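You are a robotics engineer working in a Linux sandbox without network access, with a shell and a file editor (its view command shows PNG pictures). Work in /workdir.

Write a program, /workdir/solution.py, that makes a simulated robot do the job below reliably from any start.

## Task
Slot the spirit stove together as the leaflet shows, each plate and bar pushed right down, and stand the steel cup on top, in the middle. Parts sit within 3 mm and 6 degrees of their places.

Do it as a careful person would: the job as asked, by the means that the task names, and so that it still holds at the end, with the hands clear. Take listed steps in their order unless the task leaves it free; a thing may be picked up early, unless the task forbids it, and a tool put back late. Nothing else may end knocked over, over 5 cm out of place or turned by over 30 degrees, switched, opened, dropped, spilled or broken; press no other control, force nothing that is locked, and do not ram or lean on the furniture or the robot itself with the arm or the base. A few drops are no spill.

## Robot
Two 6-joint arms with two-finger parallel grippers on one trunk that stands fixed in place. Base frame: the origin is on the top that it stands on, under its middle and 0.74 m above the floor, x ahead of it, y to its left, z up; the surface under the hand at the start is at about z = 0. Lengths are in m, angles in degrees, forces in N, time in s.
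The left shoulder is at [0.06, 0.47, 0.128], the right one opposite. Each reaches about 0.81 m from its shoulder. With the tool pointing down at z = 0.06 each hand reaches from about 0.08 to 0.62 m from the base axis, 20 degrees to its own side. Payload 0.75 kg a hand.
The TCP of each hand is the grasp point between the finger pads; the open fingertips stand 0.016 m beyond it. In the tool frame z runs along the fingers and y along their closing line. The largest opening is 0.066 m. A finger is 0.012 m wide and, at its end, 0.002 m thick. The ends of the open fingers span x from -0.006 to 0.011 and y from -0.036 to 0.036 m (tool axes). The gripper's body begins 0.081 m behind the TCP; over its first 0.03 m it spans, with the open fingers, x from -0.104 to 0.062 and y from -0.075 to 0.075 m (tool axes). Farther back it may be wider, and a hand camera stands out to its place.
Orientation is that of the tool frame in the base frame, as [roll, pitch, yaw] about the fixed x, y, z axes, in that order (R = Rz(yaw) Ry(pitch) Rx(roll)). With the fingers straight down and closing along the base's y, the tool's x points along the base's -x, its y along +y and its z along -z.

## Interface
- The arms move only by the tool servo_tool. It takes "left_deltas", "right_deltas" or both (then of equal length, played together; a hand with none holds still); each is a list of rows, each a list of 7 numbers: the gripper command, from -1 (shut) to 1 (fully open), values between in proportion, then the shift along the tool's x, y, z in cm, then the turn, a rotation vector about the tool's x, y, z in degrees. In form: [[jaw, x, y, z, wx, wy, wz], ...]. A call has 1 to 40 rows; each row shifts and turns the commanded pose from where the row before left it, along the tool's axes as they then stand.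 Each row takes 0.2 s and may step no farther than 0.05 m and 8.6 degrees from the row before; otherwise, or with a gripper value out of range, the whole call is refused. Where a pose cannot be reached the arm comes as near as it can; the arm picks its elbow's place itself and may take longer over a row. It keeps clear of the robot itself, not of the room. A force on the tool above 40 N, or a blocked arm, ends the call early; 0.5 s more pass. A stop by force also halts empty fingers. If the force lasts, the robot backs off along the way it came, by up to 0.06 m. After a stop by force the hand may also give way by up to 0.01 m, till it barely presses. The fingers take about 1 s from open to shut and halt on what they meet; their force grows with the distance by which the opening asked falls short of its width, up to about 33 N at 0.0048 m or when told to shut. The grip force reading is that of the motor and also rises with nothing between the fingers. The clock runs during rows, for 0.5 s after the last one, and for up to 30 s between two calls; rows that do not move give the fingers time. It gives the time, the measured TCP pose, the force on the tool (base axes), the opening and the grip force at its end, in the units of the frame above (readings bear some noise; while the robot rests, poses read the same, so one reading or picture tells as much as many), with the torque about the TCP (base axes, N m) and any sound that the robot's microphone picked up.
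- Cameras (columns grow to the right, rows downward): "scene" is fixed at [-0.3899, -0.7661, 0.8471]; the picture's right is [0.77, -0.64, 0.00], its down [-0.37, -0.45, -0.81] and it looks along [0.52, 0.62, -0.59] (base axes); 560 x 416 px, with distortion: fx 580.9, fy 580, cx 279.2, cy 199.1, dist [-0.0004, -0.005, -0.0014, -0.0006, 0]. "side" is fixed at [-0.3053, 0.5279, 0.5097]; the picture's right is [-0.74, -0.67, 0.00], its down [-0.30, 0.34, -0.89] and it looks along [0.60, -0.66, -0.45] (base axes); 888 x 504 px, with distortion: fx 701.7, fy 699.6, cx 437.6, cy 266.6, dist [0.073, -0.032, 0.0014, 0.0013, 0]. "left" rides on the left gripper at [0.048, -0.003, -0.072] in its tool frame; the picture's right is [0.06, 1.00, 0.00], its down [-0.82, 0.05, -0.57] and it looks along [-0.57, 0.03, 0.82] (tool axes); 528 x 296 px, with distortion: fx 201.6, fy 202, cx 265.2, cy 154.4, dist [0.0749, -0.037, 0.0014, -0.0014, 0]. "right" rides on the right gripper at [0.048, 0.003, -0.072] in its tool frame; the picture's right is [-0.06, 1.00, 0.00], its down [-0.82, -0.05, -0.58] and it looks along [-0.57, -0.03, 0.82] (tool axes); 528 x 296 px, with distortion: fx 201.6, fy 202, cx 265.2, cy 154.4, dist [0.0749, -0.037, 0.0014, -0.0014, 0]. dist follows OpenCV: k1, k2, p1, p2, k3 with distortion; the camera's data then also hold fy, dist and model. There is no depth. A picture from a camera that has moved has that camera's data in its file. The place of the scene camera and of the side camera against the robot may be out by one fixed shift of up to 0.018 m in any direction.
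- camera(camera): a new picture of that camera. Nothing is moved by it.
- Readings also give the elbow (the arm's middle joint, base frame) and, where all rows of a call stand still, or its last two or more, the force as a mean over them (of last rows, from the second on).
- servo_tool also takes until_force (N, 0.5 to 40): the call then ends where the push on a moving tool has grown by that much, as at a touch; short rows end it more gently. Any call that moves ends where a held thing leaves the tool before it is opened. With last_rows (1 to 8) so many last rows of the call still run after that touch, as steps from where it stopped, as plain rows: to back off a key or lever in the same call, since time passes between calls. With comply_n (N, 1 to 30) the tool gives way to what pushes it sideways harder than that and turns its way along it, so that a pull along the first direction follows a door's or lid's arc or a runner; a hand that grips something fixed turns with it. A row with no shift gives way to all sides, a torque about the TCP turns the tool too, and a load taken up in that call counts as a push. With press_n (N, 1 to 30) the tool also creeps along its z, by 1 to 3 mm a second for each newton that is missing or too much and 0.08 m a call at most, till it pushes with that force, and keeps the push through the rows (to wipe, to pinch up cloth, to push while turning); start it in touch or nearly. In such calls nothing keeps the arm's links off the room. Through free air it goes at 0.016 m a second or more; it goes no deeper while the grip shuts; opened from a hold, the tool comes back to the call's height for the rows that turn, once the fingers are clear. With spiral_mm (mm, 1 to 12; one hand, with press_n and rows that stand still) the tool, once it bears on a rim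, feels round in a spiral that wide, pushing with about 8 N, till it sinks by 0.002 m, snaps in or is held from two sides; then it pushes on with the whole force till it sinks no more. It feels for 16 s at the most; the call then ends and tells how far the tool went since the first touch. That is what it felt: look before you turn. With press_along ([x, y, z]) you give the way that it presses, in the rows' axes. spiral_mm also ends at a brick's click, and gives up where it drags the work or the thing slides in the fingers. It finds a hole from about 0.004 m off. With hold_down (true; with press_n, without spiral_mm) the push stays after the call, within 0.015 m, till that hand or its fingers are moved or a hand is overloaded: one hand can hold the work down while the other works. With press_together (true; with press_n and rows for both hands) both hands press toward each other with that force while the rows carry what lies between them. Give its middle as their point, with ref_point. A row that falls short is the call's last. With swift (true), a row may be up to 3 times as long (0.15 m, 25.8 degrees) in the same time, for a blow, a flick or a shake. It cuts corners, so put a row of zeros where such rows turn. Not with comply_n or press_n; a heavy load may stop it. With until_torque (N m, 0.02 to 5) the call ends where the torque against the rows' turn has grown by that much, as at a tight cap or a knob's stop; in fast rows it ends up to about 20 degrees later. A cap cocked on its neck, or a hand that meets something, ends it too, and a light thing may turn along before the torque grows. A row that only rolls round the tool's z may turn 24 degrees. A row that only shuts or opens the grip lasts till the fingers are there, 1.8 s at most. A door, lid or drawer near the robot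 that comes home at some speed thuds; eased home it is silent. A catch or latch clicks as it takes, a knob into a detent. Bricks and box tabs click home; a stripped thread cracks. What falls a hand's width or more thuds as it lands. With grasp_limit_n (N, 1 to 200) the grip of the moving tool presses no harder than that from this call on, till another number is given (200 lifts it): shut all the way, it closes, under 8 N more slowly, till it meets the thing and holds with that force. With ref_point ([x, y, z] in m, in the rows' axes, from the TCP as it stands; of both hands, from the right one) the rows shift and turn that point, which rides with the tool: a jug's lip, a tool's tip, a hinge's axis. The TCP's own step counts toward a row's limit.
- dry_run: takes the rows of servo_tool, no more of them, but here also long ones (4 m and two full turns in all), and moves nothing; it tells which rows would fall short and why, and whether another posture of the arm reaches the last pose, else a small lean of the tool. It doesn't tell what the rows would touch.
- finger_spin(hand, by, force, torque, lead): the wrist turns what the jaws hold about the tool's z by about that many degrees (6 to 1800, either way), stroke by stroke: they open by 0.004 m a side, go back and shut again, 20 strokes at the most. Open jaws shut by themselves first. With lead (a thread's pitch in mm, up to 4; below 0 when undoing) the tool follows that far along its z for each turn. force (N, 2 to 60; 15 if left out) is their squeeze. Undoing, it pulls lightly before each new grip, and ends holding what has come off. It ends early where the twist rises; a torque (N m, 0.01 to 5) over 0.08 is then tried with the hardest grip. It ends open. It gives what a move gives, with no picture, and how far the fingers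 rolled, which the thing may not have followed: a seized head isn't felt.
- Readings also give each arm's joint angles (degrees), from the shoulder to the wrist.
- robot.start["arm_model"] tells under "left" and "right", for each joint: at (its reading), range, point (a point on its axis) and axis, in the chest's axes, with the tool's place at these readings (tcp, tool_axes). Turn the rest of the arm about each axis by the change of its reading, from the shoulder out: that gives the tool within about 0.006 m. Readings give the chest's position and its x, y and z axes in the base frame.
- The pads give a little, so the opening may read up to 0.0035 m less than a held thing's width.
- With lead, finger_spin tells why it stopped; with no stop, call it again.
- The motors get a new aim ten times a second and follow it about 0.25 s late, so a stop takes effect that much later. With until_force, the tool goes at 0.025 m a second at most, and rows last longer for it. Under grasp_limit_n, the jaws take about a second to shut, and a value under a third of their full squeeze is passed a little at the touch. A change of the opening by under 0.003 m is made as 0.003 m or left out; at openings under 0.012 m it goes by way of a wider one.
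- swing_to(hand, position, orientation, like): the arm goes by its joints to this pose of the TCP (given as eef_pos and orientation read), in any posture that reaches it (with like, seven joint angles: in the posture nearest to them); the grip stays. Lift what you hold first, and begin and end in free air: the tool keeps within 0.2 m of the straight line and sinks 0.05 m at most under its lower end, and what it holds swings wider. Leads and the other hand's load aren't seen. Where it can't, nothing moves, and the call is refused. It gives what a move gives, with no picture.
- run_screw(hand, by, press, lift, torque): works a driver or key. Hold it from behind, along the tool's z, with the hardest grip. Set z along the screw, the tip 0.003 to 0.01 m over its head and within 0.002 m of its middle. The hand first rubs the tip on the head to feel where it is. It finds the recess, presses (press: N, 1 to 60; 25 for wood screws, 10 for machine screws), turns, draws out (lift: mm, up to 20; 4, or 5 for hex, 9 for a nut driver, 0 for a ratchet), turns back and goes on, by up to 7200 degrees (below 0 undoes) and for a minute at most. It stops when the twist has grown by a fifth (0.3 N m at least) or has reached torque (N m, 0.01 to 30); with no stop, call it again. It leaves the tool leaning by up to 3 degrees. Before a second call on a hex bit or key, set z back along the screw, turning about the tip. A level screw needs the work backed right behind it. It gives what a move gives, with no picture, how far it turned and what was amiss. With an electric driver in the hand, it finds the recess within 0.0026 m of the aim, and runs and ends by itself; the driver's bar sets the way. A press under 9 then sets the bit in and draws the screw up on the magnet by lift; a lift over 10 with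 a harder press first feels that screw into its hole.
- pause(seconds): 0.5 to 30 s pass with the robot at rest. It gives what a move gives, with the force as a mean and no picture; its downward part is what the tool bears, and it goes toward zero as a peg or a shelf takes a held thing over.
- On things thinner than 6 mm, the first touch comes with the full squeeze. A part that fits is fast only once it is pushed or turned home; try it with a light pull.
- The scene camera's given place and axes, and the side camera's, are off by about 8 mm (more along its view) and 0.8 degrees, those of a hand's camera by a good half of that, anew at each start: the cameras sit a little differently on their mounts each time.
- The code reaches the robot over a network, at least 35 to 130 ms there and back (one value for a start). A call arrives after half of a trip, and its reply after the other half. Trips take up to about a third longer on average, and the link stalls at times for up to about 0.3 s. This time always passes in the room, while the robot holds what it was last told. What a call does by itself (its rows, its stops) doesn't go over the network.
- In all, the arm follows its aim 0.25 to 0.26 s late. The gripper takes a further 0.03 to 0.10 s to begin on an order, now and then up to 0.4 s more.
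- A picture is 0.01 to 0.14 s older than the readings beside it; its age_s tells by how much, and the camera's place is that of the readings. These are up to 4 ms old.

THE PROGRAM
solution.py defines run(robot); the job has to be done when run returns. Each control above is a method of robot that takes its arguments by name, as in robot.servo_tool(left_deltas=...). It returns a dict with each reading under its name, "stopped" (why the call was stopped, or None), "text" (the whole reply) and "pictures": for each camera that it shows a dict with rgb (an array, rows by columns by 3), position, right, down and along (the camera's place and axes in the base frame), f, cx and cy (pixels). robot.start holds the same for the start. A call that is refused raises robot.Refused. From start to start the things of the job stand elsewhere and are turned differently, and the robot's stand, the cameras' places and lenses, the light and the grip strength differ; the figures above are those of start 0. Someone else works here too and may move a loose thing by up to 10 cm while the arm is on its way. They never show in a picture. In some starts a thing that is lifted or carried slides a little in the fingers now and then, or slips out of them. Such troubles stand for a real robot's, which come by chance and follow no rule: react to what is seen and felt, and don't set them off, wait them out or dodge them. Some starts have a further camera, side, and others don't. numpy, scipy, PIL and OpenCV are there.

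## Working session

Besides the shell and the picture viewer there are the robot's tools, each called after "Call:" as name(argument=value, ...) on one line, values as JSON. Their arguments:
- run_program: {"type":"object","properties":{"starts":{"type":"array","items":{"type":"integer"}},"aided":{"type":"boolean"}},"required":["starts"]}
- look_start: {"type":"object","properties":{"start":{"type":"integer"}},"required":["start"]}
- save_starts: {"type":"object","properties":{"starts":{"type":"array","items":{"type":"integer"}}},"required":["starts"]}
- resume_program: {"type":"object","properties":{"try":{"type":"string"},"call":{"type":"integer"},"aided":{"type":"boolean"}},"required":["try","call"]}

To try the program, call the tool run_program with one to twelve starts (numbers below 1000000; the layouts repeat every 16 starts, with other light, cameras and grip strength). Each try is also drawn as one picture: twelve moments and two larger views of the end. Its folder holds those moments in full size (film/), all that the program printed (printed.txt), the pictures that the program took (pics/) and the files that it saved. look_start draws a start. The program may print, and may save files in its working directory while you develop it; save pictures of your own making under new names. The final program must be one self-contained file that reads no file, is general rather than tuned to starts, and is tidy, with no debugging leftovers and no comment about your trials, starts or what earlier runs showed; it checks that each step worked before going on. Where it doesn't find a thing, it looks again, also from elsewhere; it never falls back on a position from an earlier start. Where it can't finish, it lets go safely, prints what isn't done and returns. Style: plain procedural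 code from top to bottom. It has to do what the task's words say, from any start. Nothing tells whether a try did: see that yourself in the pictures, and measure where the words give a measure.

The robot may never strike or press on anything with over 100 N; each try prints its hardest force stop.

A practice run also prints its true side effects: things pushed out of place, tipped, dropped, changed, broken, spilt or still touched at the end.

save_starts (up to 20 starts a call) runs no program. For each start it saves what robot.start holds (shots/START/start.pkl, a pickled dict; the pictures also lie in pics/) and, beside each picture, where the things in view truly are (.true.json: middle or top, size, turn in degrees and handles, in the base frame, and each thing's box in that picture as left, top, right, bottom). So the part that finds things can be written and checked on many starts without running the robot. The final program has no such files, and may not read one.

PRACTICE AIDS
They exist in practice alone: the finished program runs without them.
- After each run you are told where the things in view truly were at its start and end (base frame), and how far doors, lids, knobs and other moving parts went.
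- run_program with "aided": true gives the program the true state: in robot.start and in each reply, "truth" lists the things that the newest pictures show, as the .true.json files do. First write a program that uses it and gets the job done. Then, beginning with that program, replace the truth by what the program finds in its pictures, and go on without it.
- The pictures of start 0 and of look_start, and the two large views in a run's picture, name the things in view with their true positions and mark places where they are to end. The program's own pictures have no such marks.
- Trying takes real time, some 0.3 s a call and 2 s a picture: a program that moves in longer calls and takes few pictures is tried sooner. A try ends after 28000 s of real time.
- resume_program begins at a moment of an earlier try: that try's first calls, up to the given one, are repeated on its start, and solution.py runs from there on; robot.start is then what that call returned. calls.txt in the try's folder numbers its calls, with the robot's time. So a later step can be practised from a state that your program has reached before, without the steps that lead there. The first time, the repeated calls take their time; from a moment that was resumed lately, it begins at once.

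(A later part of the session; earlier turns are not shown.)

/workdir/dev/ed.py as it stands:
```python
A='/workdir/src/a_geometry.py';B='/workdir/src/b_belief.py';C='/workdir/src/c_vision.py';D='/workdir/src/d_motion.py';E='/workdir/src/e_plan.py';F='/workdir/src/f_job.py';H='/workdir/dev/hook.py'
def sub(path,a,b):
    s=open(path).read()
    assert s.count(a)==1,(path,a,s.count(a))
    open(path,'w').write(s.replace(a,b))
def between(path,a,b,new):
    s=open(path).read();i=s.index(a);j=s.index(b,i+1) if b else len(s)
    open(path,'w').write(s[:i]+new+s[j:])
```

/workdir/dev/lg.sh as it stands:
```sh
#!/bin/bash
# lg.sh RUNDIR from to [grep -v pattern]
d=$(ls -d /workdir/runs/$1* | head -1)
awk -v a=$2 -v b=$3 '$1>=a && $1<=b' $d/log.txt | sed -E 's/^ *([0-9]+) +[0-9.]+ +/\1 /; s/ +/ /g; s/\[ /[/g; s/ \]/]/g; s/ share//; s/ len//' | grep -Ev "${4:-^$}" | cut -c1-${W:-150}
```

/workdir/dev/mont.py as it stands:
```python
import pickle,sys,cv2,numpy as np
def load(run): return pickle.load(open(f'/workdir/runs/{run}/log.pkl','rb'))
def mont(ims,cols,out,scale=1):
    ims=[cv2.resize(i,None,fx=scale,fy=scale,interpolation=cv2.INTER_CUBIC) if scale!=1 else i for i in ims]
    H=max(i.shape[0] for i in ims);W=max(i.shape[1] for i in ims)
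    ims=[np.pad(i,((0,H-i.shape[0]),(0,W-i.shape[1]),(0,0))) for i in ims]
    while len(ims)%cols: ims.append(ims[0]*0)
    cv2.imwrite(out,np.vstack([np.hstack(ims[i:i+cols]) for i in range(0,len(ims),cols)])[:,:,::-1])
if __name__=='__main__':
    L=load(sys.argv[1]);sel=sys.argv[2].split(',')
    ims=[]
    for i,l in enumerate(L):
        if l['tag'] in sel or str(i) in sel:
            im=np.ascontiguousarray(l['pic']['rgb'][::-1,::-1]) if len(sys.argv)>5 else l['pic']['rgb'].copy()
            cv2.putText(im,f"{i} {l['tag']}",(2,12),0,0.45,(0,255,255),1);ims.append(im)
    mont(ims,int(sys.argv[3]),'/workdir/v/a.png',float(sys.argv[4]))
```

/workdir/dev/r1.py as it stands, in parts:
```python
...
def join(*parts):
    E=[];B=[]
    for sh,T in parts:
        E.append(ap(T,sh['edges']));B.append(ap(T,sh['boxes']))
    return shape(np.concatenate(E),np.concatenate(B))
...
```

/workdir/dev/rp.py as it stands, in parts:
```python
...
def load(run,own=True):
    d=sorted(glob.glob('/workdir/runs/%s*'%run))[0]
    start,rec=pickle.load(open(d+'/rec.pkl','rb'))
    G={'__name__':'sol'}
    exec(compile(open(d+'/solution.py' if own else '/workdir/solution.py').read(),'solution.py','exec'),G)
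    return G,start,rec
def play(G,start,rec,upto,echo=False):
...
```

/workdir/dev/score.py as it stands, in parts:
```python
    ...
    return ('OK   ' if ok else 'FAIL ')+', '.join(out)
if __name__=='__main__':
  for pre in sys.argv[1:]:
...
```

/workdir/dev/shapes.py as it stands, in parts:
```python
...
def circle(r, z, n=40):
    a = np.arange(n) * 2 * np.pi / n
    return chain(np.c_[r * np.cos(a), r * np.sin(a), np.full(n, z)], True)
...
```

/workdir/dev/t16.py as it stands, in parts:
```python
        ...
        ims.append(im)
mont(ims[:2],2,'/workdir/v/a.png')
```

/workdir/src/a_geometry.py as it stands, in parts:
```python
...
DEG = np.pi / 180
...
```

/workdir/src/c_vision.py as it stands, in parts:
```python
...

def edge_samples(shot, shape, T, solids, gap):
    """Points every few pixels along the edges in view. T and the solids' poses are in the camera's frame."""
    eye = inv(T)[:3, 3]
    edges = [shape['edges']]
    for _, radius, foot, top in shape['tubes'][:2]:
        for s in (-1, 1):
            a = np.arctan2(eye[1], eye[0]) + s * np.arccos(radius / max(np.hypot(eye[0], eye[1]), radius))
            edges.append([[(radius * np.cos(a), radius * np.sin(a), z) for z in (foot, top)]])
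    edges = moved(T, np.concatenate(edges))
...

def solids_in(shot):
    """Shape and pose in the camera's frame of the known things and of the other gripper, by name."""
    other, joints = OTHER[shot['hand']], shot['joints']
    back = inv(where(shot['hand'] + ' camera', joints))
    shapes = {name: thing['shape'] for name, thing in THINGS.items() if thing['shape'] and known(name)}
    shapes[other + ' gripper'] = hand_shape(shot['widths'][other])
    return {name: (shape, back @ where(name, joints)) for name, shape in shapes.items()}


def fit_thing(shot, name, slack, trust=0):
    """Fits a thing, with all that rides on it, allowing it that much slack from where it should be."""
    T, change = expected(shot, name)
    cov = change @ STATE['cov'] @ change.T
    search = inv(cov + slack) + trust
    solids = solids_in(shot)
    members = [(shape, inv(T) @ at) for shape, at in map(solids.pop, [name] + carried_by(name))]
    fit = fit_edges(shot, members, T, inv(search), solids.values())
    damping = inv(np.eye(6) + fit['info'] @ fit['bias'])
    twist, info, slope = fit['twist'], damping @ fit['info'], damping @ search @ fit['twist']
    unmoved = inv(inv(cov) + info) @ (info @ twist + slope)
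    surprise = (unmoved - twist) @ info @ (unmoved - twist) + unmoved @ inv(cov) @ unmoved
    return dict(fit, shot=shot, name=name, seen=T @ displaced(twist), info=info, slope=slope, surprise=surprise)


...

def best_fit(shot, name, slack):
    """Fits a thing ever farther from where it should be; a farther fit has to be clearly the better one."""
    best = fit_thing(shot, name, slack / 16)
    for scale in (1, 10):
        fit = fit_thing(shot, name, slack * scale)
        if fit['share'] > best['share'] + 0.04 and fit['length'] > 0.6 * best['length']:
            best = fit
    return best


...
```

Call:
run_program(starts=[9,4,6,7,8,10], aided=true)

```text
start 9: the program ran to its end; ended at 711 s after 580 calls; force stops 0; side effects: none; picture: runs/020_start9/film.png
truly, at the start (base frame, m): stove pan middle [0.223, 0.15, 0.011], turned 0.0 degrees; side plate middle [0.25, 0.353, 0.05], turned 22.0 degrees; side plate middle [0.272, -0.189, 0.05], turned 5.0 degrees; door plate middle [0.267, -0.139, 0.05], turned 5.0 degrees; vent plate middle [0.231, 0.399, 0.05], turned 22.0 degrees; long pot bar middle [0.269, 0.307, 0.025], turned 22.0 degrees; short pot bar middle [0.263, -0.089, 0.025], turned 5.0 degrees; spirit burner middle [0.406, 0.28, 0.019], turned -14.0 degrees; flame ring middle [0.26, -0.003, 0.008], turned 106.0 degrees; steel cup middle [0.411, 0.075, 0.035], turned -10.0 degrees; plate rest middle [0.267, -0.139, 0.011], turned -85.0 degrees; stove leaflet middle [0.591, 0.088, 0.133], turned -91.0 degrees; plate rest middle [0.25, 0.353, 0.011], turned -68.0 degrees; penlight cell middle [0.215, -0.38, 0.012], turned -90.0 degrees; green flashlight middle [0.33, -0.435, 0.073], turned -81.0 degrees; penlight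 cell middle [0.215, -0.42, 0.012], turned -90.0 degrees
truly, at the end (base frame, m): stove pan middle [0.223, 0.15, 0.011], turned 0.0 degrees; side plate middle [0.283, 0.151, 0.044], turned -90.0 degrees; side plate middle [0.163, 0.151, 0.044], turned 90.0 degrees; door plate middle [0.222, 0.201, 0.044], turned -180.0 degrees; vent plate middle [0.223, 0.1, 0.044], turned 0.0 degrees; long pot bar middle [0.222, 0.151, 0.081], turned 0.0 degrees; short pot bar middle [0.222, 0.151, 0.081], turned 90.0 degrees; spirit burner middle [0.224, 0.15, 0.025], turned -1.0 degrees; flame ring middle [0.224, 0.15, 0.044], turned 107.0 degrees; steel cup middle [0.237, 0.147, 0.129], turned -13.0 degrees; green flashlight middle [0.33, -0.435, 0.073], turned -81.0 degrees; yellow flashlight middle [0.34, -0.525, 0.098], turned -112.0 degrees; d cell middle [0.215, -0.469, 0.022], turned -90.0 degrees; penlight cell middle [0.215, -0.42, 0.012], turned -90.0 degrees; penlight cell middle [0.215, -0.38, 0.012], turned -90.0 degrees; d cell middle [0.215, -0.529, 0.022], turned -90.0 degrees
The stove is put together and the cup stands on it.

start 4: the program ran to its end; ended at 636 s after 475 calls; force stops 0; side effects: none; picture: runs/020_start4/film.png
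truly, at the start (base frame, m): stove pan middle [0.234, 0.063, 0.011], turned 85.0 degrees; side plate middle [0.174, 0.314, 0.05], turned 6.0 degrees; side plate middle [0.209, -0.174, 0.05], turned -5.0 degrees; door plate middle [0.213, -0.124, 0.05], turned -5.0 degrees; vent plate middle [0.169, 0.363, 0.05], turned 6.0 degrees; long pot bar middle [0.179, 0.264, 0.025], turned 6.0 degrees; short pot bar middle [0.217, -0.074, 0.025], turned -5.0 degrees; spirit burner middle [0.351, 0.395, 0.019], turned -177.0 degrees; flame ring middle [0.37, 0.216, 0.008], turned 143.0 degrees; steel cup middle [0.404, 0.024, 0.035], turned -80.0 degrees; plate rest middle [0.213, -0.124, 0.011], turned -95.0 degrees; stove leaflet middle [0.584, 0.088, 0.133], turned -90.0 degrees; plate rest middle [0.174, 0.314, 0.011], turned -84.0 degrees; penlight cell middle [0.215, -0.38, 0.012], turned -90.0 degrees; green flashlight middle [0.33, -0.435, 0.073], turned -81.0 degrees
truly, at the end (base frame, m): stove pan middle [0.163, 0.129, 0.011], turned 83.0 degrees; side plate middle [0.17, 0.189, 0.044], turned -7.0 degrees; side plate middle [0.156, 0.07, 0.044], turned -7.0 degrees; door plate middle [0.213, 0.122, 0.044], turned 84.0 degrees; vent plate middle [0.114, 0.135, 0.044], turned -97.0 degrees; long pot bar middle [0.163, 0.129, 0.081], turned -97.0 degrees; short pot bar middle [0.217, -0.076, 0.025], turned -5.0 degrees; spirit burner middle [0.163, 0.128, 0.025], turned 126.0 degrees; flame ring middle [0.163, 0.128, 0.044], turned 104.0 degrees; steel cup middle [0.404, 0.024, 0.035], turned -80.0 degrees; green flashlight middle [0.33, -0.435, 0.073], turned -81.0 degrees; yellow flashlight middle [0.34, -0.525, 0.098], turned -112.0 degrees; d cell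 middle [0.215, -0.469, 0.022], turned -90.0 degrees; penlight cell middle [0.215, -0.42, 0.012], turned -90.0 degrees; d cell middle [0.215, -0.529, 0.022], turned -90.0 degrees; penlight cell middle [0.215, -0.38, 0.012], turned -90.0 degrees
Setback: no free way for the left arm
Setback: no free way for the left arm
Setback: no free way for the left arm
Setback: no free way for the left arm
Setback: no free way for the left arm
Setback: no free way for the left arm
Setback: no free way for the left arm
Setback: no free way for the left arm
Setback: no free way for the left arm
Setback: no free way for the left arm
Setback: no free way for the left arm
Setback: no free way for the left arm
Setback: no free way for the left arm
Setback: no free way for the left arm
Not done: short bar, cup

start 6: the program ran to its end; ended at 658 s after 546 calls; force stops 0; side effects: none; picture: runs/020_start6/film.png
truly, at the start (base frame, m): stove pan middle [0.172, 0.201, 0.011], turned 149.0 degrees; side plate middle [0.325, 0.421, 0.05], turned -22.0 degrees; side plate middle [0.258, -0.075, 0.05], turned 4.0 degrees; door plate middle [0.255, -0.025, 0.05], turned 4.0 degrees; vent plate middle [0.344, 0.467, 0.05], turned -22.0 degrees; long pot bar middle [0.307, 0.375, 0.025], turned -22.0 degrees; short pot bar middle [0.252, 0.025, 0.025], turned 4.0 degrees; spirit burner middle [0.382, 0.276, 0.019], turned -21.0 degrees; flame ring middle [0.384, -0.115, 0.008], turned 4.0 degrees; steel cup middle [0.383, 0.074, 0.035], turned -76.0 degrees; plate rest middle [0.255, -0.025, 0.011], turned -86.0 degrees; plate rest middle [0.325, 0.421, 0.011], turned -112.0 degrees; stove leaflet middle [0.593, 0.211, 0.133], turned -88.0 degrees; penlight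 cell middle [0.215, -0.28, 0.012], turned -90.0 degrees; green flashlight middle [0.33, -0.335, 0.073], turned -81.0 degrees; penlight cell middle [0.215, -0.32, 0.012], turned -90.0 degrees
truly, at the end (base frame, m): stove pan middle [0.172, 0.201, 0.011], turned 149.0 degrees; side plate middle [0.12, 0.232, 0.044], turned -121.0 degrees; side plate middle [0.223, 0.169, 0.044], turned 59.0 degrees; door plate middle [0.198, 0.244, 0.044], turned -31.0 degrees; vent plate middle [0.146, 0.158, 0.044], turned -31.0 degrees; long pot bar middle [0.172, 0.201, 0.081], turned -32.0 degrees; short pot bar middle [0.172, 0.201, 0.081], turned -121.0 degrees; spirit burner middle [0.171, 0.201, 0.025], turned -52.0 degrees; flame ring middle [0.172, 0.202, 0.044], turned -30.0 degrees; steel cup middle [0.173, 0.186, 0.129], turned -86.0 degrees; yellow flashlight middle [0.34, -0.425, 0.098], turned -112.0 degrees; green flashlight middle [0.33, -0.335, 0.073], turned -81.0 degrees; d cell middle [0.215, -0.429, 0.022], turned -90.0 degrees; d cell middle [0.215, -0.369, 0.022], turned -90.0 degrees; plate rest middle [0.325, 0.421, 0.011], turned -112.0 degrees; battery rest middle [0.215, -0.36, 0.004], turned -90.0 degrees
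The stove is put together and the cup stands on it.

start 7: the program ran to its end; ended at 400 s after 292 calls; force stops 0; side effects: none; picture: runs/020_start7/film.png
truly, at the start (base frame, m): stove pan middle [0.173, 0.013, 0.011], turned 153.0 degrees; side plate middle [0.272, 0.216, 0.05], turned 26.0 degrees; side plate middle [0.285, -0.287, 0.05], turned -3.0 degrees; door plate middle [0.288, -0.238, 0.05], turned -3.0 degrees; vent plate middle [0.25, 0.261, 0.05], turned 26.0 degrees; long pot bar middle [0.294, 0.171, 0.025], turned 26.0 degrees; short pot bar middle [0.29, -0.188, 0.025], turned -3.0 degrees; spirit burner middle [0.362, 0.01, 0.019], turned -23.0 degrees; flame ring middle [0.512, 0.172, 0.008], turned -85.0 degrees; steel cup middle [0.442, -0.102, 0.035], turned -56.0 degrees; plate rest middle [0.272, 0.216, 0.011], turned -64.0 degrees; plate rest middle [0.288, -0.238, 0.011], turned -93.0 degrees; stove leaflet middle [0.636, -0.099, 0.133], turned -93.0 degrees; penlight cell middle [0.265, -0.48, 0.012], turned -90.0 degrees; green flashlight middle [0.38, -0.535, 0.073], turned -81.0 degrees
truly, at the end (base frame, m): stove pan middle [0.173, 0.013, 0.011], turned 153.0 degrees; side plate middle [0.226, -0.015, 0.044], turned -117.0 degrees; side plate middle [0.285, -0.286, 0.05], turned -3.0 degrees; door plate middle [0.288, -0.237, 0.05], turned -3.0 degrees; vent plate middle [0.25, 0.262, 0.05], turned 26.0 degrees; long pot bar middle [0.293, 0.172, 0.025], turned 26.0 degrees; short pot bar middle [0.29, -0.187, 0.025], turned -3.0 degrees; spirit burner middle [0.173, 0.012, 0.025], turned -44.0 degrees; flame ring middle [0.173, 0.012, 0.044], turned -176.0 degrees; steel cup middle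 [0.442, -0.102, 0.035], turned -56.0 degrees; green flashlight middle [0.38, -0.535, 0.073], turned -81.0 degrees; penlight cell middle [0.265, -0.48, 0.012], turned -90.0 degrees; penlight cell middle [0.265, -0.52, 0.012], turned -90.0 degrees; d cell middle [0.265, -0.569, 0.022], turned -90.0 degrees; battery rest middle [0.265, -0.56, 0.004], turned -90.0 degrees; yellow flashlight middle [0.39, -0.625, 0.098], turned -112.0 degrees
Setback: the left fingers did not get to their place
Setback: no free way for the right arm
Setback: no free way for the right arm
Setback: no free way for the right arm
Setback: no free way for the right arm
Setback: no free way for the right arm
Setback: no free way for the right arm
Setback: no free way for the right arm
Setback: no free way for the right arm
Setback: no free way for the right arm
Setback: no free way for the right arm
Setback: no free way for the right arm
Setback: no free way for the right arm
Setback: no free way for the right arm
Not done: second side plate, vent plate, door plate, long bar, short bar, cup

start 8: the program ran to its end; ended at 672 s after 566 calls; force stops 0; side effects: none; picture: runs/020_start8/film.png
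truly, at the start (base frame, m): stove pan middle [0.321, -0.026, 0.011], turned 2.0 degrees; side plate middle [0.218, 0.224, 0.05], turned -16.0 degrees; side plate middle [0.274, -0.255, 0.05], turned 0.0 degrees; door plate middle [0.274, -0.205, 0.05], turned 0.0 degrees; vent plate middle [0.232, 0.272, 0.05], turned -16.0 degrees; long pot bar middle [0.205, 0.176, 0.025], turned -16.0 degrees; short pot bar middle [0.273, -0.155, 0.025], turned 0.0 degrees; spirit burner middle [0.372, 0.108, 0.019], turned 85.0 degrees; flame ring middle [0.435, 0.283, 0.008], turned -42.0 degrees; steel cup middle [0.427, -0.202, 0.035], turned 21.0 degrees; plate rest middle [0.218, 0.224, 0.011], turned -106.0 degrees; plate rest middle [0.274, -0.205, 0.011], turned -90.0 degrees; stove leaflet middle [0.651, 0.04, 0.133], turned -95.0 degrees
truly, at the end (base frame, m): stove pan middle [0.321, -0.026, 0.011], turned 2.0 degrees; side plate middle [0.261, -0.026, 0.044], turned -88.0 degrees; side plate middle [0.381, -0.023, 0.044], turned 92.0 degrees; door plate middle [0.322, -0.075, 0.044], turned 2.0 degrees; vent plate middle [0.319, 0.025, 0.044], turned 2.0 degrees; long pot bar middle [0.321, -0.024, 0.081], turned -178.0 degrees; short pot bar middle [0.321, -0.024, 0.081], turned 91.0 degrees; spirit burner middle [0.322, -0.026, 0.025], turned 71.0 degrees; flame ring middle [0.322, -0.026, 0.044], turned -96.0 degrees; steel cup middle [0.319, -0.011, 0.129], turned 87.0 degrees; penlight cell middle [0.265, -0.48, 0.012], turned -90.0 degrees; green flashlight middle [0.38, -0.535, 0.073], turned -81.0 degrees; penlight cell middle [0.265, -0.52, 0.012], turned -90.0 degrees; d cell middle [0.265, -0.569, 0.022], turned -90.0 degrees; battery rest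 middle [0.265, -0.56, 0.004], turned -90.0 degrees; yellow flashlight middle [0.39, -0.625, 0.098], turned -112.0 degrees
Setback: the flame ring is not where it was
The stove is put together and the cup stands on it.

start 10: the program ran to its end; ended at 675 s after 549 calls; force stops 0; side effects: none; picture: runs/020_start10/film.png
truly, at the start (base frame, m): stove pan middle [0.239, 0.132, 0.011], turned -91.0 degrees; side plate middle [0.211, 0.322, 0.05], turned -6.0 degrees; side plate middle [0.313, -0.158, 0.05], turned 23.0 degrees; door plate middle [0.293, -0.112, 0.05], turned 23.0 degrees; vent plate middle [0.216, 0.372, 0.05], turned -6.0 degrees; long pot bar middle [0.206, 0.272, 0.025], turned -6.0 degrees; short pot bar middle [0.273, -0.066, 0.025], turned 23.0 degrees; spirit burner middle [0.454, 0.284, 0.019], turned 52.0 degrees; flame ring middle [0.403, 0.166, 0.008], turned 41.0 degrees; steel cup middle [0.458, 0.018, 0.035], turned -65.0 degrees; plate rest middle [0.293, -0.112, 0.011], turned -67.0 degrees; plate rest middle [0.211, 0.322, 0.011], turned -96.0 degrees; penlight cell middle [0.265, -0.33, 0.012], turned -90.0 degrees; stove leaflet middle [0.639, 0.24, 0.133], turned -89.0 degrees; penlight cell middle [0.265, -0.37, 0.012], turned -90.0 degrees; green flashlight middle [0.38, -0.385, 0.073], turned -81.0 degrees
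truly, at the end (base frame, m): stove pan middle [0.239, 0.132, 0.011], turned -91.0 degrees; side plate middle [0.239, 0.192, 0.044], turned 0.0 degrees; side plate middle [0.239, 0.072, 0.044], turned 180.0 degrees; door plate middle [0.189, 0.132, 0.044], turned 90.0 degrees; vent plate middle [0.29, 0.131, 0.044], turned -90.0 degrees; long pot bar middle [0.24, 0.131, 0.081], turned -90.0 degrees; short pot bar middle [0.24, 0.131, 0.081], turned 0.0 degrees; spirit burner middle [0.239, 0.132, 0.025], turned 145.0 degrees; flame ring middle [0.239, 0.132, 0.044], turned 23.0 degrees; steel cup middle [0.247, 0.118, 0.129], turned -63.0 degrees; yellow flashlight middle [0.39, -0.475, 0.098], turned -112.0 degrees; green flashlight middle [0.38, -0.385, 0.073], turned -81.0 degrees; d cell middle [0.265, -0.419, 0.022], turned -90.0 degrees; d cell middle [0.265, -0.479, 0.022], turned -90.0 degrees; penlight cell middle [0.265, -0.37, 0.012], turned -90.0 degrees; battery rest middle [0.265, -0.41, 0.004], turned -90.0 degrees
The stove is put together and the cup stands on it.
```

```bash
cd /workdir
python3 dev/score.py 020; for r in 020_start4 020_start7; do n=$(grep -m1 "SETBACK no free" runs/$r/log.txt | awk '{print $1}'); dev/lg.sh $r $((n-9)) $((n+1)) 'TRUE|fit|nudge' | cut -c1-135 | head -22; echo; done; n=$(grep -m1 "did not get" runs/020_start7/log.txt | awk '{print $1}'); dev/lg.sh 020_start7 $((n-11)) $n 'fit' | cut -c1-135
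```

```text
020_start10 549 calls OK   burner 0.0, ring 0.0, side 1.0, side 1.0, vent 1.0, door 0.9, long 1.4, short 1.4, cup 2.2 setbacks 0
020_start4 475 calls FAIL burner 1.0, ring 1.0, side 0.5, side 0.6, vent 0.6, door 1.0, long 0.0, short 219.3, cup 272.2 setbacks 14
020_start6 546 calls OK   burner 1.0, ring 1.0, side 0.6, side 1.2, vent 0.3, door 0.3, long 0.0, short 0.0, cup 1.0 setbacks 0
020_start7 292 calls FAIL burner 1.0, ring 1.0, side 0.9, side 278.1/t2, vent 211.6, door 247.4, long 206.9, short 238.4, cup 296.2 setbacks 14
020_start8 566 calls OK   burner 1.0, ring 1.0, side 2.1, side 0.9, vent 1.1, door 1.2, long 2.0, short 2.0, cup 2.9 setbacks 1
020_start9 580 calls OK   burner 1.0, ring 1.0, side 1.0, side 1.0, vent 0.0, door 1.4, long 1.4, short 1.4, cup 0.4 setbacks 0
438 offset long bar [1.6 -1.3]
439 jaws left 26 -> 25.8
440 steer left z 101.7 err [-0.4 3.1 -4.9] rot [0.9 0.2 0.] Fz -3.7 w 25.8
441 steer left z 111.7 err [-0.4 0.7 -5.3] rot [1.1 0.2 0.2] Fz -9.1 w 25.8
442 steer left z 156.7 err [-1.1 0. 0.8] rot [-0.4 -0. -0.4] Fz -7.9 w 25.8
446 SET long bar [-0.3 -0.2 0.2 -0.2 0.2 -0.1]
446 plan short bar cost 1.0 left left [19. 0. 14.3]/-12
446 > take short bar
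447 SETBACK no free way for the left arm
447 > recover
448 > lift_clear left
448 > lift_clear right
448 plan short bar cost 1.0 left left [19. 0. 14.3]/-12
448 > take short bar

226 jaws right 0 -> 2.5
227 steer right z 89.1 err [0.1 -0.1 -2.2] rot [-0.2 0.2 0.] Fz -10.6 w 2.5
228 steer right z 99.1 err [0.1 0.1 -0.3] rot [0.1 -0.1 0.1] Fz -9.1 w 2.5
229 steer right z 134.1 err [-0.7 -0.1 0.5] rot [-0.2 -0.3 -0.2] Fz -8.8 w 2.5
229 plan second side plate cost 0.1 right right [0.2 0. 56.7]/-1
229 > set_down right second side plate pan
230 SETBACK no free way for the right arm
230 > recover
231 > lift_clear left
231 > lift_clear right
231 plan second side plate cost 0.1 right right [0.2 0. 56.7]/-1
231 > set_down right second side plate pan

48 settled [array([0.7, -0.7, 0.3, -1.6, 0.8, 1.2, 0. , 0.1, -0.1, -0.3, -0.7, 0.]), array([-0.8, -0.4, 0.1, 2.3, -0.4, -3.5, 0. , 0. ,
48 settled [array([0.7, -0.7, 0.3, -1.6, 0.8, 1.2, 0. , 0.1, -0.1, -0.3, -0.7, 0.]), array([-0.8, -0.4, 0.1, 2.3, -0.4, -3.5, 0. , 0. ,
48 plan burner cost 0.2 left left [0. 0. 16.]/0
48 > take burner
49 travel left q [-57.5 44.6 43.7 1.6 90.9 6.9] at [363.3 7.2 103.2] err [0.6 0.5 -3.4]
52 steer left z 75.6 err [-0.7 -1.3 -7.5] rot [0.5 0.3 -0.] Fz 1.0 w 66.0
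55 steer left z 65.6 err [-0.8 -0.4 -1.6] rot [0.1 0.2 -0.2] Fz 1.2 w 66.0
56 nudge left [0.8 0.4 -6.4] got [-0.1 -0. -4.2] rot [-0.3 -0.3 0.] z 59.9 Fz 1.4 w 66.0
57 nudge left [0.2 0.2 -17.2] got [0.7 -0.5 -9.3] rot [-0.6 -0.4 -0.] z 50.5 Fz 1.5 w 66.0
58 nudge left [-0. 0.5 -18.8] got [2.1 -1.1 -9.4] rot [-0.9 -0.5 0.1] z 41.1 Fz 4.3 w 66.0
59 nudge left [0. 0. -9.3] got [1.4 -2.2 -2.2] rot [-0.7 -0.4 0.] z 38.9 Fz 6.9 w 66.0
59 SETBACK the left fingers did not get to their place
59 > recover
```

```bash
cd /workdir && export OMP_NUM_THREADS=1 OPENBLAS_NUM_THREADS=1 && dev/lg.sh 020_start7 49 80 'fit|lift_clear' | cut -c1-125 | grep -v "^5[2-8] [sn]" | head -24; cat > dev/t18.py <<'E'
# why is there no route? usage: t18.py run call
import sys;sys.path.insert(0,'/workdir/dev')
from rp import *
G,start,rec=load(sys.argv[1]);DEG=G['DEG'];tr=G['travel'];last={}
def travel(h,g):
    last.update(h=h,g=g);return tr(h,g)
G['travel']=travel
play(G,start,rec,int(sys.argv[2]))
h,g=last['h'],last['g'];o=G['OTHER'][h]
print(h,'from',G['STATE']['joints'][h]/DEG,'to',g/DEG,'other',G['STATE']['joints'][o]/DEG)
boxes=G['surroundings']();other=G['present_balls'](o);op=max(G['ARMS'][h]['opening'],G['ARMS'][h]['width']);ld=G['load_of'](h)
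for t in np.linspace(0,1,11):
    q=G['STATE']['joints'][h]*(1-t)+g*t;b=G['arm_balls'](h,q,op,ld)
    gs=[G['gap_to_boxes'](b,(boxes[0][i:i+1],boxes[1][i:i+1])) for i in range(len(boxes[0]))]
    print('%.1f'%t,G['arm_frames'](h,q)[-1,:3,3].round(),'box %d/%d gap %.0f'%(np.argmin(gs),len(gs),min(gs)),'other %.0f'%G['gap_between'](b,other))
pickle.dump({k:G[k] for k in('ARMS','THINGS')}|{'STATE':{k:v for k,v in G['STATE'].items() if k!='robot'},'h':h,'g':g},open('/tmp/%s.pkl'%sys.argv[1],'wb'))
E
python3 dev/t18.py 020_start4 447 > /tmp/o4 2>&1 & python3 dev/t18.py 020_start7 230; wait; cat /tmp/o4
```

```text
49 travel left q [-57.5 44.6 43.7 1.6 90.9 6.9] at [363.3 7.2 103.2] err [0.6 0.5 -3.4]
59 nudge left [0. 0. -9.3] got [1.4 -2.2 -2.2] rot [-0.7 -0.4 0.] z 38.9 Fz 6.9 w 66.0
59 SETBACK the left fingers did not get to their place
59 > recover
61 steer left z 43.1 err [-0.8 1.1 -2.3] rot [0.5 0.4 0.1] Fz -2.5 w 66.0
62 steer left z 53.1 err [-0.6 1.6 -8.8] rot [0.4 0.4 -0.1] Fz -6.6 w 66.0
63 steer left z 88.1 err [-0.2 0.1 -2.] rot [0.4 0.3 0.2] Fz -9.0 w 66.0
63 plan burner cost 0.2 left left [0. 0. 16.]/0
63 > take burner
64 travel left q [-57.4 44.8 43.9 1.7 90.6 -6.9] at [365. 7.8 116.5] err [1.6 0.6 9.9]
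67 steer left z 75.6 err [-0.1 -0.3 3.1] rot [-0.7 -0.2 0.1] Fz 6.1 w 66.0
70 nudge left [0.6 0.3 -11.6] got [0.7 -0.8 -9.9] rot [-0.2 -0.1 0.] z 67.3 Fz 6.2 w 66.0
71 nudge left [-0.1 0.4 -9.6] got [0.2 -0.6 -9.1] rot [0.1 0.1 -0.1] z 58.2 Fz 6.4 w 66.0
72 nudge left [-0.1 0.6 -15.5] got [-0.1 0. -15.4] rot [-0.1 -0.1 0.1] z 42.8 Fz 6.8 w 66.0
73 nudge left [-0.1 0.6 -11.1] got [-0.6 1.1 -11.2] rot [0. -0. -0.] z 31.5 Fz 5.5 w 66.0
74 TRUE spirit burner [361. 9. 19.] P [-81.8 169.3] yaw -23.0 tilt 0 [0. 38.]
74 jaws left 0 -> 54.6
75 TRUE spirit burner [360. 11. 21.] P [-83.1 167.5] yaw -23.0 tilt 1 [2. 40.]
75 steer left z 36.0 err [-1. 1.4 -3.1] rot [0.5 0.3 -0.] Fz -3.1 w 54.6
76 TRUE spirit burner [360. 11. 25.] P [-83.1 167.5] yaw -23.0 tilt 1 [5. 45.]
76 steer left z 46.0 err [-1.2 1.2 -9.1] rot [0.7 0.6 0.] Fz -8.7 w 54.6
77 TRUE spirit burner [361. 9. 67.] P [-81.8 169.3] yaw -23.0 tilt 0 [48. 86.]
77 steer left z 81.0 err [-0.6 -0. -2.] rot [0.2 0.2 -0.1] Fz -10.0 w 54.6
77 plan burner cost 0.0 left left [0.5 -0. 15.3]/1
right from [ 39.6  -9.2 117.9  -2.2  71.5  45.7] to [84.1 34.9 54.7 -1.9 91.  24. ] other [ -8.  -32.3 108.2  -1.8  94.9   2. ]
0.0 [ 291. -288.  138.] box 5/18 gap 43 other 580
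0.1 [ 295. -252.  146.] box 8/18 gap 5 other 541
0.2 [ 295. -215.  152.] box 8/18 gap 3 other 495
0.3 [ 290. -178.  156.] box 8/18 gap 33 other 450
0.4 [ 279. -140.  159.] box 10/18 gap 52 other 406
0.5 [ 264. -103.  160.] box 6/18 gap 59 other 366
0.6 [244. -68. 159.] box 6/18 gap 26 other 332
0.7 [219. -35. 157.] box 6/18 gap 4 other 303
0.8 [190.  -5. 154.] box 6/18 gap 19 other 277
0.9 [157.  22. 149.] box 12/18 gap 25 other 256
1.0 [120.  45. 142.] box 2/18 gap 5 other 243
left from [-74.2   3.6  98.7  -1.5  76.5  24.3] to [-80.3  42.4  47.7   9.8  87.8 104.7] other [  8.4 -32.9 108.2   1.4  95.2  -1.4]
0.0 [158. 107. 160.] box 2/19 gap 44 other 377
0.1 [163.  87. 161.] box 2/19 gap 37 other 353
0.2 [168.  66. 160.] box 2/19 gap 31 other 332
0.3 [172.  46. 157.] box 2/19 gap 26 other 316
0.4 [176.  27. 154.] box 2/19 gap 23 other 303
0.5 [179.   9. 150.] box 2/19 gap 22 other 296
0.6 [182.  -9. 144.] box 2/19 gap 22 other 292
0.7 [184. -26. 138.] box 2/19 gap 24 other 289
0.8 [185. -42. 130.] box 2/19 gap 26 other 278
0.9 [186. -56. 122.] box 2/19 gap 27 other 261
1.0 [187. -70. 112.] box 2/19 gap 30 other 249
```

```bash
cd /workdir && python3 - <<'E'
import pickle,numpy as np
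np.set_printoptions(precision=1,suppress=True,linewidth=200)
s,r=pickle.load(open('runs/020_start7/rec.pkl','rb'))
for i in list(range(48,60))+list(range(63,73)):
    n,k,o=r[i]
    if n=='camera': continue
    rows=np.array(k.get('left_deltas',[[0]*7]))
    print(i+1,n[:5],len(rows),rows[:,1:].sum(0)*[10,10,10,1,1,1],np.array(o['left_eef_pos'])*1000,np.array(o['left_joint angles'])[[0,1,3,5]],o['left_force'])
print([l for l in r[56][2]['text'].split('\n') if ':' not in l[:22]])
E
```

```text
49 servo 14 [-134.4  134.6   19.3   -0.1   -0.2  -91.5] [363.7   4.5 105.1] [57.6 45.8 42.3 92.1] [-17.0, 27.8, -6.7]
50 pause 1 [0 0 0 0 0 0] [364.    3.9 105.7] [57.6 45.9 42.  92.2] [-16.1, 27.6, -6.1]
52 servo 3 [ 1.4 -1.  19.8  0.4 -2.   1. ] [362.4   3.2  67.6] [57.6 45.8 49.3 84.8] [16.1, -27.1, 1.0]
53 pause 1 [0 0 0 0 0 0] [362.    3.8  66.4] [57.6 45.8 49.7 84.6] [16.7, -26.8, 1.7]
55 servo 1 [-0.1  1.2  1.6 -0.2 -0.7  0.3] [362.4   3.8  63.3] [57.6 45.5 50.8 83.2] [18.6, -29.1, 1.2]
56 servo 2 [0.1 0.8 6.5 0.  0.  0. ] [362.3   3.8  59.1] [57.6 45.2 52.2 81.7] [15.5, -26.0, 1.4]
57 servo 3 [ 0.4 -0.2 17.2  0.   0.   0. ] [362.9   3.3  49.8] [57.6 45.2 54.  79.2] [12.3, -19.6, 1.5]
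58 servo 4 [ 0.8 -0.4 18.8  0.   0.   0. ] [364.9   2.2  40.4] [57.5 45.2 55.9 76.3] [6.8, -12.1, 4.3]
59 servo 2 [ 0.2 -0.3  9.3  0.   0.   0. ] [366.2   0.   38.2] [57.5 45.2 56.3 75.1] [2.4, -4.5, 6.9]
60 pause 1 [0 0 0 0 0 0] [366.3   0.4  37.4] [57.4 45.2 56.3 75.1] [1.5, -4.2, 5.4]
64 servo 4 [  5.4   0.5  -6.1  -0.2   3.6 -15. ] [365.8   5.3 115.8] [57.4 43.7 44.1 90.5] [-15.9, 25.3, -7.3]
65 pause 1 [0 0 0 0 0 0] [365.7   5.1 116.1] [57.4 43.7 44.  90.5] [-14.0, 22.5, -6.4]
67 servo 4 [ 3.5 -3.8 44.9  0.5  1.4  0. ] [363.7   4.5  77.9] [57.4 44.2 50.4 84. ] [4.5, -5.5, 6.1]
68 pause 1 [0 0 0 0 0 0] [363.3   4.8  76.2] [57.4 44.3 50.6 83.9] [4.5, -5.4, 5.1]
70 servo 2 [-0.1  0.4 11.5  0.   0.   0. ] [364.    4.   66.3] [57.4 44.7 51.7 82.2] [2.6, -5.1, 6.2]
71 servo 2 [0.5 0.  9.6 0.  0.  0. ] [364.2   3.4  57.2] [57.4 45.2 52.5 80.9] [3.0, -4.1, 6.4]
72 servo 3 [ 0.7 -0.1 15.5  0.   0.   0. ] [364.1   3.4  41.8] [57.4 45.8 54.4 78.4] [3.1, -5.2, 6.8]
73 servo 2 [ 0.7  0.1 11.1  0.   0.   0. ] [363.5   4.5  30.6] [57.4 46.1 56.1 76.5] [3.0, -4.3, 5.5]
["left joints allow a turn about the tool's z of: [160.0, -180.0]"]
```

```bash
cd /workdir && export OMP_NUM_THREADS=1 OPENBLAS_NUM_THREADS=1 && cat > dev/t19.py <<'E'
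# joint leads against torques
import sys;sys.path.insert(0,'/workdir/dev')
from rp import *
np.set_printoptions(precision=2,suppress=True,linewidth=200)
ALL=[]
for run in sys.argv[1:]:
    G,start,rec=load(run);np.set_printoptions(precision=2)
    class R: pass
    R.start=start;G['set_up'](R);DEG=G['DEG']
    for h in G['HANDS']:
        T=G['read_pose'](start,h);rows=[];qp=None
        for n,k,o in rec:
            if o.get('stopped'): break
            for r in k.get(h+'_deltas',[]): T=T@G['displaced'](np.r_[np.array(r[4:])*DEG,np.array(r[1:4])*10])
            if h+'_deltas' not in k: continue
            M=G['read_pose'](o,h);q=G['arm_joints'](h,M);S,w=G['joint_screws'](h,q)
            f=np.array(o[h+'_force']);t=np.array(o[h+'_wrist_torque'])+np.cross(M[:3,3]/1000,f)
            tau=-(S[:3].T@t+S[3:].T@f/1000)
            rows.append(np.r_[(G['arm_joints'](h,T)-q)/DEG,tau,w,(q-qp)/DEG if qp is not None else np.zeros(6)]);qp=q
        D=np.array(rows);ALL.append(D)
        fit=[np.polyfit(D[:,6+j],D[:,j],1) for j in range(6)]
        print(run[4:],h[0],len(D),'deg/Nm',np.array([p[0] for p in fit]),'off',np.array([p[1] for p in fit]),'res',np.array([np.std(D[:,j]-np.polyval(fit[j],D[:,6+j])) for j in range(6)]))
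D=np.concatenate(ALL)
print('sd lead',D[:,:6].std(0))
for j in range(6):
    for s in(1,-1):
        m=(s*D[:,18+j]>0.4)&(s*D[:,18+j]<6)
        p=np.polyfit(abs(D[m,12+j]),D[m,6+j],1) if 0<j<5 else [0,np.median(D[m,6+j])]
        print(j,s,m.sum(),'tau = %.2f + %.3f |w|'%(p[1],p[0]),'res %.2f'%np.std(D[m,6+j]-np.polyval(p,abs(D[m,12+j]))),'w',np.percentile(abs(D[m,12+j]),[5,95]))
E
python3 dev/t19.py 020_start{7,9,6,8,10}
```

```text
start7 l 115 deg/Nm [ 0.27  0.19  0.1  -0.56 -0.02 -0.51] off [-0.01 -0.14  0.04 -0.43 -0.05  0.07] res [0.42 0.86 0.43 0.68 0.4  0.54]
start7 r 41 deg/Nm [0.17 0.24 0.14 0.44 0.05 6.09] off [ 0.18  0.25  0.   -0.29 -0.1   0.23] res [0.37 0.58 0.32 0.36 0.38 0.38]
start9 l 231 deg/Nm [ 0.18  0.22  0.15  0.24 -0.01 -0.03] off [-0.73 -0.91 -0.8  -0.33  1.38 -0.58] res [0.43 0.74 0.58 0.31 0.78 0.51]
start9 r 113 deg/Nm [-0.04  0.13  0.08  0.57 -0.    3.57] off [ 0.17  0.02 -0.16  0.35 -0.11 -0.02] res [0.47 0.8  0.36 0.55 0.34 0.56]
start6 l 233 deg/Nm [ 0.09  0.23  0.15  0.1  -0.08  1.56] off [ 0.31 -0.23 -0.24 -0.69  0.08  0.6 ] res [0.26 0.65 0.25 0.38 0.35 0.39]
start6 r 83 deg/Nm [-0.01  0.17  0.11  0.56 -0.    0.4 ] off [ 0.14  0.19 -0.04  0.09 -0.29  0.01] res [0.59 0.69 0.34 0.76 0.42 0.7 ]
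start8 l 185 deg/Nm [ 0.11  0.13  0.1  -0.18 -0.04  1.71] off [ 0.13 -0.3  -0.09 -0.44 -0.25  0.06] res [0.19 0.83 0.36 0.3  0.37 0.32]
start8 r 146 deg/Nm [-0.01  0.16  0.11  0.44 -0.03  4.24] off [ 0.06  0.05  0.38 -0.14 -0.4   0.08] res [0.26 0.59 0.4  0.29 0.42 0.36]
start10 l 220 deg/Nm [0.08 0.26 0.11 0.08 0.04 2.37] off [ 0.2  -0.45  0.28 -0.54 -0.24  0.34] res [0.19 0.64 0.53 0.24 0.42 0.28]
start10 r 101 deg/Nm [-0.05  0.13  0.1   0.38 -0.01 -1.34] off [ 0.06 -0.03 -0.14  0.13 -0.08 -0.07] res [0.5  0.94 0.35 0.55 0.35 0.54]
sd lead [0.49 0.95 0.66 0.53 0.75 0.58]
0 1 37 tau = 0.30 + 0.000 |w| res 0.65 w [0. 0.]
0 -1 35 tau = -0.25 + 0.000 |w| res 0.67 w [0. 0.]
1 1 312 tau = 0.50 + 0.162 |w| res 1.23 w [ 3.64 11.55]
1 -1 159 tau = -2.06 + -0.091 |w| res 1.76 w [ 3.59 12.1 ]
2 1 544 tau = -5.47 + 1.614 |w| res 1.23 w [4.56 5.66]
2 -1 189 tau = 3.41 + -1.269 |w| res 1.14 w [4.47 5.59]
3 1 132 tau = 0.07 + -1.379 |w| res 0.24 w [0.01 0.32]
3 -1 124 tau = -0.03 + 1.155 |w| res 0.26 w [0.   0.37]
4 1 208 tau = -0.46 + -1.204 |w| res 1.59 w [0.  0.3]
4 -1 725 tau = 0.55 + 2.084 |w| res 1.49 w [0.01 0.29]
5 1 121 tau = -0.00 + 0.000 |w| res 0.04 w [0. 0.]
5 -1 123 tau = -0.00 + 0.000 |w| res 0.04 w [0. 0.]
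```

```bash
cd /workdir && cat > dev/cup.py <<'E'
# where the cup's body truly is against the pan through its set-down, and what was believed
import sys,re,glob,numpy as np
np.set_printoptions(precision=1,suppress=True)
for run in sys.argv[1:]:
    L=open(glob.glob('/workdir/runs/%s*'%run)[0]+'/log.txt').read().split('\n')
    ii=[i for i,l in enumerate(L) if re.search(r'set_down \w+ cup pan',l)]
    if not ii: continue
    num=lambda s:np.array(re.findall(r'-?\d+\.?\d*',s),float)
    pan=[num(l.split('stove pan')[1]) for l in L if 'TRUE stove pan' in l]
    import pickle;st,rec=pickle.load(open(glob.glob('/workdir/runs/%s*'%run)[0]+'/rec.pkl','rb'))
    P=[t for n,k,o in rec for t in (o.get('truth') or []) if t['name']=='stove pan'][-1];pc=np.array(P['centre'][:2])*1000
    out=[];last=None
    for l in L[ii[-1]:]:
        if 'TRUE steel cup' in l:
            v=num(l.split('steel cup')[1]);b=v[:2]-14*np.array([np.cos(np.radians(v[5])),np.sin(np.radians(v[5]))])-pc
            if v[2]<150: out.append('%s@%d'%(b,v[2]-129))
        if 'jaws' in l: out.append('OPEN')
        if 'SET cup' in l: out.append('believed |%.1f|'%np.hypot(*num(l.split('SET cup')[1])[3:5]))
    print(run[4:],' '.join(out).replace('[ ','[').replace('  ',' '))
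E
python3 dev/cup.py 020_start{8,10,6,9}; n=$(grep -m1 "SET cup" runs/020_start8/log.txt | awk '{print $1}'); dev/lg.sh 020_start8 $((n-34)) $n 'TRUE|> ' | cut -c1-110 | tail -32
```

```text
start8 [ 92. -177.2]@-40 [-4.7 2. ]@20 [-4.7 2. ]@19 [-3.7 2. ]@12 [-3.7 2. ]@11 [-3.7 1. ]@5 [-3.7 1. ]@2 [-2.7 2. ]@1 [-2.7 1. ]@1 [-2.7 1. ]@0 OPEN believed |1.6|
start10 [211.6 -101.5]@-44 [0.6 -0.5]@17 [0.6 -1.5]@16 [0.6 -0.5]@15 [0.6 -0.5]@11 [0.6 -0.5]@10 [0.6 -0.5]@5 [0.6 -0.5]@3 [0.6 -1.5]@0 [1.6 -1.5]@0 OPEN believed |1.3|
start6 [1. -2.]@18 [1. -2.]@17 [1. -1.]@17 [1. -2.]@10 [1. -1.]@10 [0. -0.]@5 [0. -0.]@2 [0. -1.]@1 [0. -1.]@0 OPEN believed |0.3|
start9 [-0.6 -1.6]@17 [-0.6 -0.6]@16 [0.4 -1.6]@9 [0.4 -1.6]@8 [0.4 -0.6]@4 [0.4 0.4]@2 [0.4 -0.6]@0 [0.4 0.4]@0 [0.4 0.1]@0 OPEN believed |0.7|
534 travel right q [62.6 30.8 50. -2.5 101.1 -43.8] at [292.4 -28.4 208.6] err [1.8 -3.2 2.7]
535 steer right z 186.0 err [-1. 0.4 -0.4] rot [0. -0.3 0.] Fz 7.0 w 3.2
536 travel left q [-45.2 -5.7 95.6 -22.5 63.3 51.1] at [310. 136.9 263.4] err [3.5 2.8 -6.4]
538 fit left/pan 0.56 2116 tw [0.2 0. -0.1 1.2 -0.7 -0.4] chi 3
538 fit left/cup 0.73 306 tw [-1.9 -2.9 -0. -1.5 2.8 -1.2] chi 5
540 fit right/pan 0.66 2139 tw [0.4 -0.7 -0.4 1.8 0.5 -0.5] chi 12
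540 fit right/cup 0.71 824 tw [1.5 2.4 -0.6 1.3 -0.5 1.6] chi 36
541 nudge right [3.1 -0.7 -10.8] got [0.4 1.1 -8.] rot [0.1 -0.1 0.] z 175.8 Fz 6.9 w 3.2
543 fit left/pan 0.56 2035 tw [0.3 0. 0. 0.5 0. -0.5] chi 2
543 fit left/cup 0.74 298 tw [-0.9 -1.8 -0. -2.2 0.9 -1.7] chi 20
545 fit right/pan 0.65 2148 tw [0.1 -0.3 -0. 0.2 0.1 -0.2] chi 4
545 fit right/cup 0.70 825 tw [0.9 1.6 -0.3 1.9 -0.9 1.5] chi 21
546 nudge right [0.7 -0.3 -7.9] got [0.7 0.3 -6.8] rot [0. -0.1 -0.] z 168.1 Fz 5.8 w 3.2
548 fit left/pan 0.56 2010 tw [0.2 0. -0. 0.5 0.3 -0.4] chi 1
548 fit left/cup 0.72 293 tw [-1. -1.3 0. -2.4 1.1 -1.7] chi 19
550 fit right/pan 0.63 2083 tw [0.3 -0.4 0.1 0.4 0.4 -0.5] chi 7
550 fit right/cup 0.71 832 tw [1. 1.1 -0.4 2. -1. 1.6] chi 18
551 nudge right [0.6 -0.4 -5.2] got [-0.4 -0.8 -6.1] rot [-0.2 0.1 -0.] z 161.1 Fz 6.7 w 3.2
552 nudge right [0.5 0. -3.] got [0. -0.3 -2.9] rot [0. 0. -0.] z 158.2 Fz 5.2 w 3.2
553 nudge right [0.6 0. -2.] got [1.1 0.3 -1.2] rot [0.3 -0.1 -0.] z 157.0 Fz 11.4 w 3.2
554 nudge right [0. 0. 3.1] got [0.2 -0.2 0.1] rot [-0.1 0.1 0.1] z 157.1 Fz -2.7 w 3.2
556 fit left/pan 0.55 1955 tw [0.1 0.1 -0.2 0.1 0.2 -0.6] chi 1
556 fit left/cup 0.65 305 tw [-0.7 -0.9 0. 0. 0.6 -0.4] chi 10
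556 offset cup [2.8 -0.3]
558 steer right z 162.8 err [-0.1 0.3 -0.9] rot [-0. 0. 0.] Fz -7.5 w 26.2
559 steer right z 172.8 err [-0.3 0.2 0.6] rot [-0.1 -0. 0.] Fz -7.7 w 26.2
560 steer right z 217.8 err [0. 0.7 2.3] rot [0.4 -0. 0.3] Fz -11.6 w 26.2
562 fit left/pan 0.56 2328 tw [0.2 0.1 -0.1 0.2 -0. -0.4] chi 2
562 fit left/cup 0.70 381 tw [-0.1 -2. -0. -1.1 1.9 -2.6] chi 20
564 fit right/pan 0.53 3043 tw [0.2 -0.3 0.1 0.1 0.2 0.4] chi 6
564 fit right/cup 0.73 805 tw [0.6 1.6 0.2 1.7 -0.5 2.6] chi 17
564 SET cup [0.4 -0.7 0.1 0.8 1.4 -0.1]
```

```bash
cd /workdir && export OMP_NUM_THREADS=1 OPENBLAS_NUM_THREADS=1 && cat > dev/ov.py <<'E'
# ov.py RUN calls names : overlays of the chosen fits (best_fit) ; RAW=1 adds the bare crop
import sys;sys.path.insert(0,'/workdir/dev')
from rp import *
inv=np.linalg.inv
def overlay(G,o,W=520,Hh=400):
    shot,name=o['shot'],o['name'];S=G['solids_in'](shot);T0=S[name][1]
    placed=[(s,o['seen']@inv(T0)@at) for s,at in map(S.pop,[name]+G['carried_by'](name))]
    px=np.concatenate([G['edge_samples'](shot,s,at,placed+list(S.values()),2)[1] for s,at in placed])
    if len(px)==0: return []
    lo=np.maximum(px.min(0)-12,0).astype(int);hi=np.minimum(px.max(0)+12,[528,296]).astype(int)
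    Z=min(W/(hi[0]-lo[0]),Hh/(hi[1]-lo[1]))
    im=(255*(shot['rgb'][lo[1]:hi[1],lo[0]:hi[0]]/255)**float(os.environ.get('GAM',0.7))).astype(np.uint8)
    im=cv2.resize(im,None,fx=Z,fy=Z,interpolation=cv2.INTER_CUBIC);raw=im.copy()
    for p in (px-lo+0.5)*Z-0.5: cv2.circle(im,(int(p[0]*16),int(p[1]*16)),10,(0,255,0),-1,cv2.LINE_AA,4)
    cv2.putText(im,'%d %s %s %.2f'%(len(G['_REC']),shot['hand'],name,o['share']),(3,14),0,0.5,(255,255,0),1)
    return [raw,im] if os.environ.get('RAW') else [im]
if __name__=='__main__':
    G,start,rec=load(sys.argv[1],not os.environ.get('SRC'));calls=[int(c) for c in sys.argv[2].split(',')];names=sys.argv[3].split(',');ims=[]
    bf=G['best_fit']
    def best_fit(shot,name,slack):
        o=bf(shot,name,slack)
        if len(G['_REC']) in calls and any(n in name for n in names) and o['length']: ims.extend(overlay(G,o))
        return o
    G['best_fit']=best_fit
    play(G,start,rec,max(calls));mont(ims[:9],int(os.environ.get('COLS',3)),'/workdir/v/a.png')
E
COLS=2 python3 dev/ov.py 020_start8 548,550,562,564 cup
```

```text
(no output)
```

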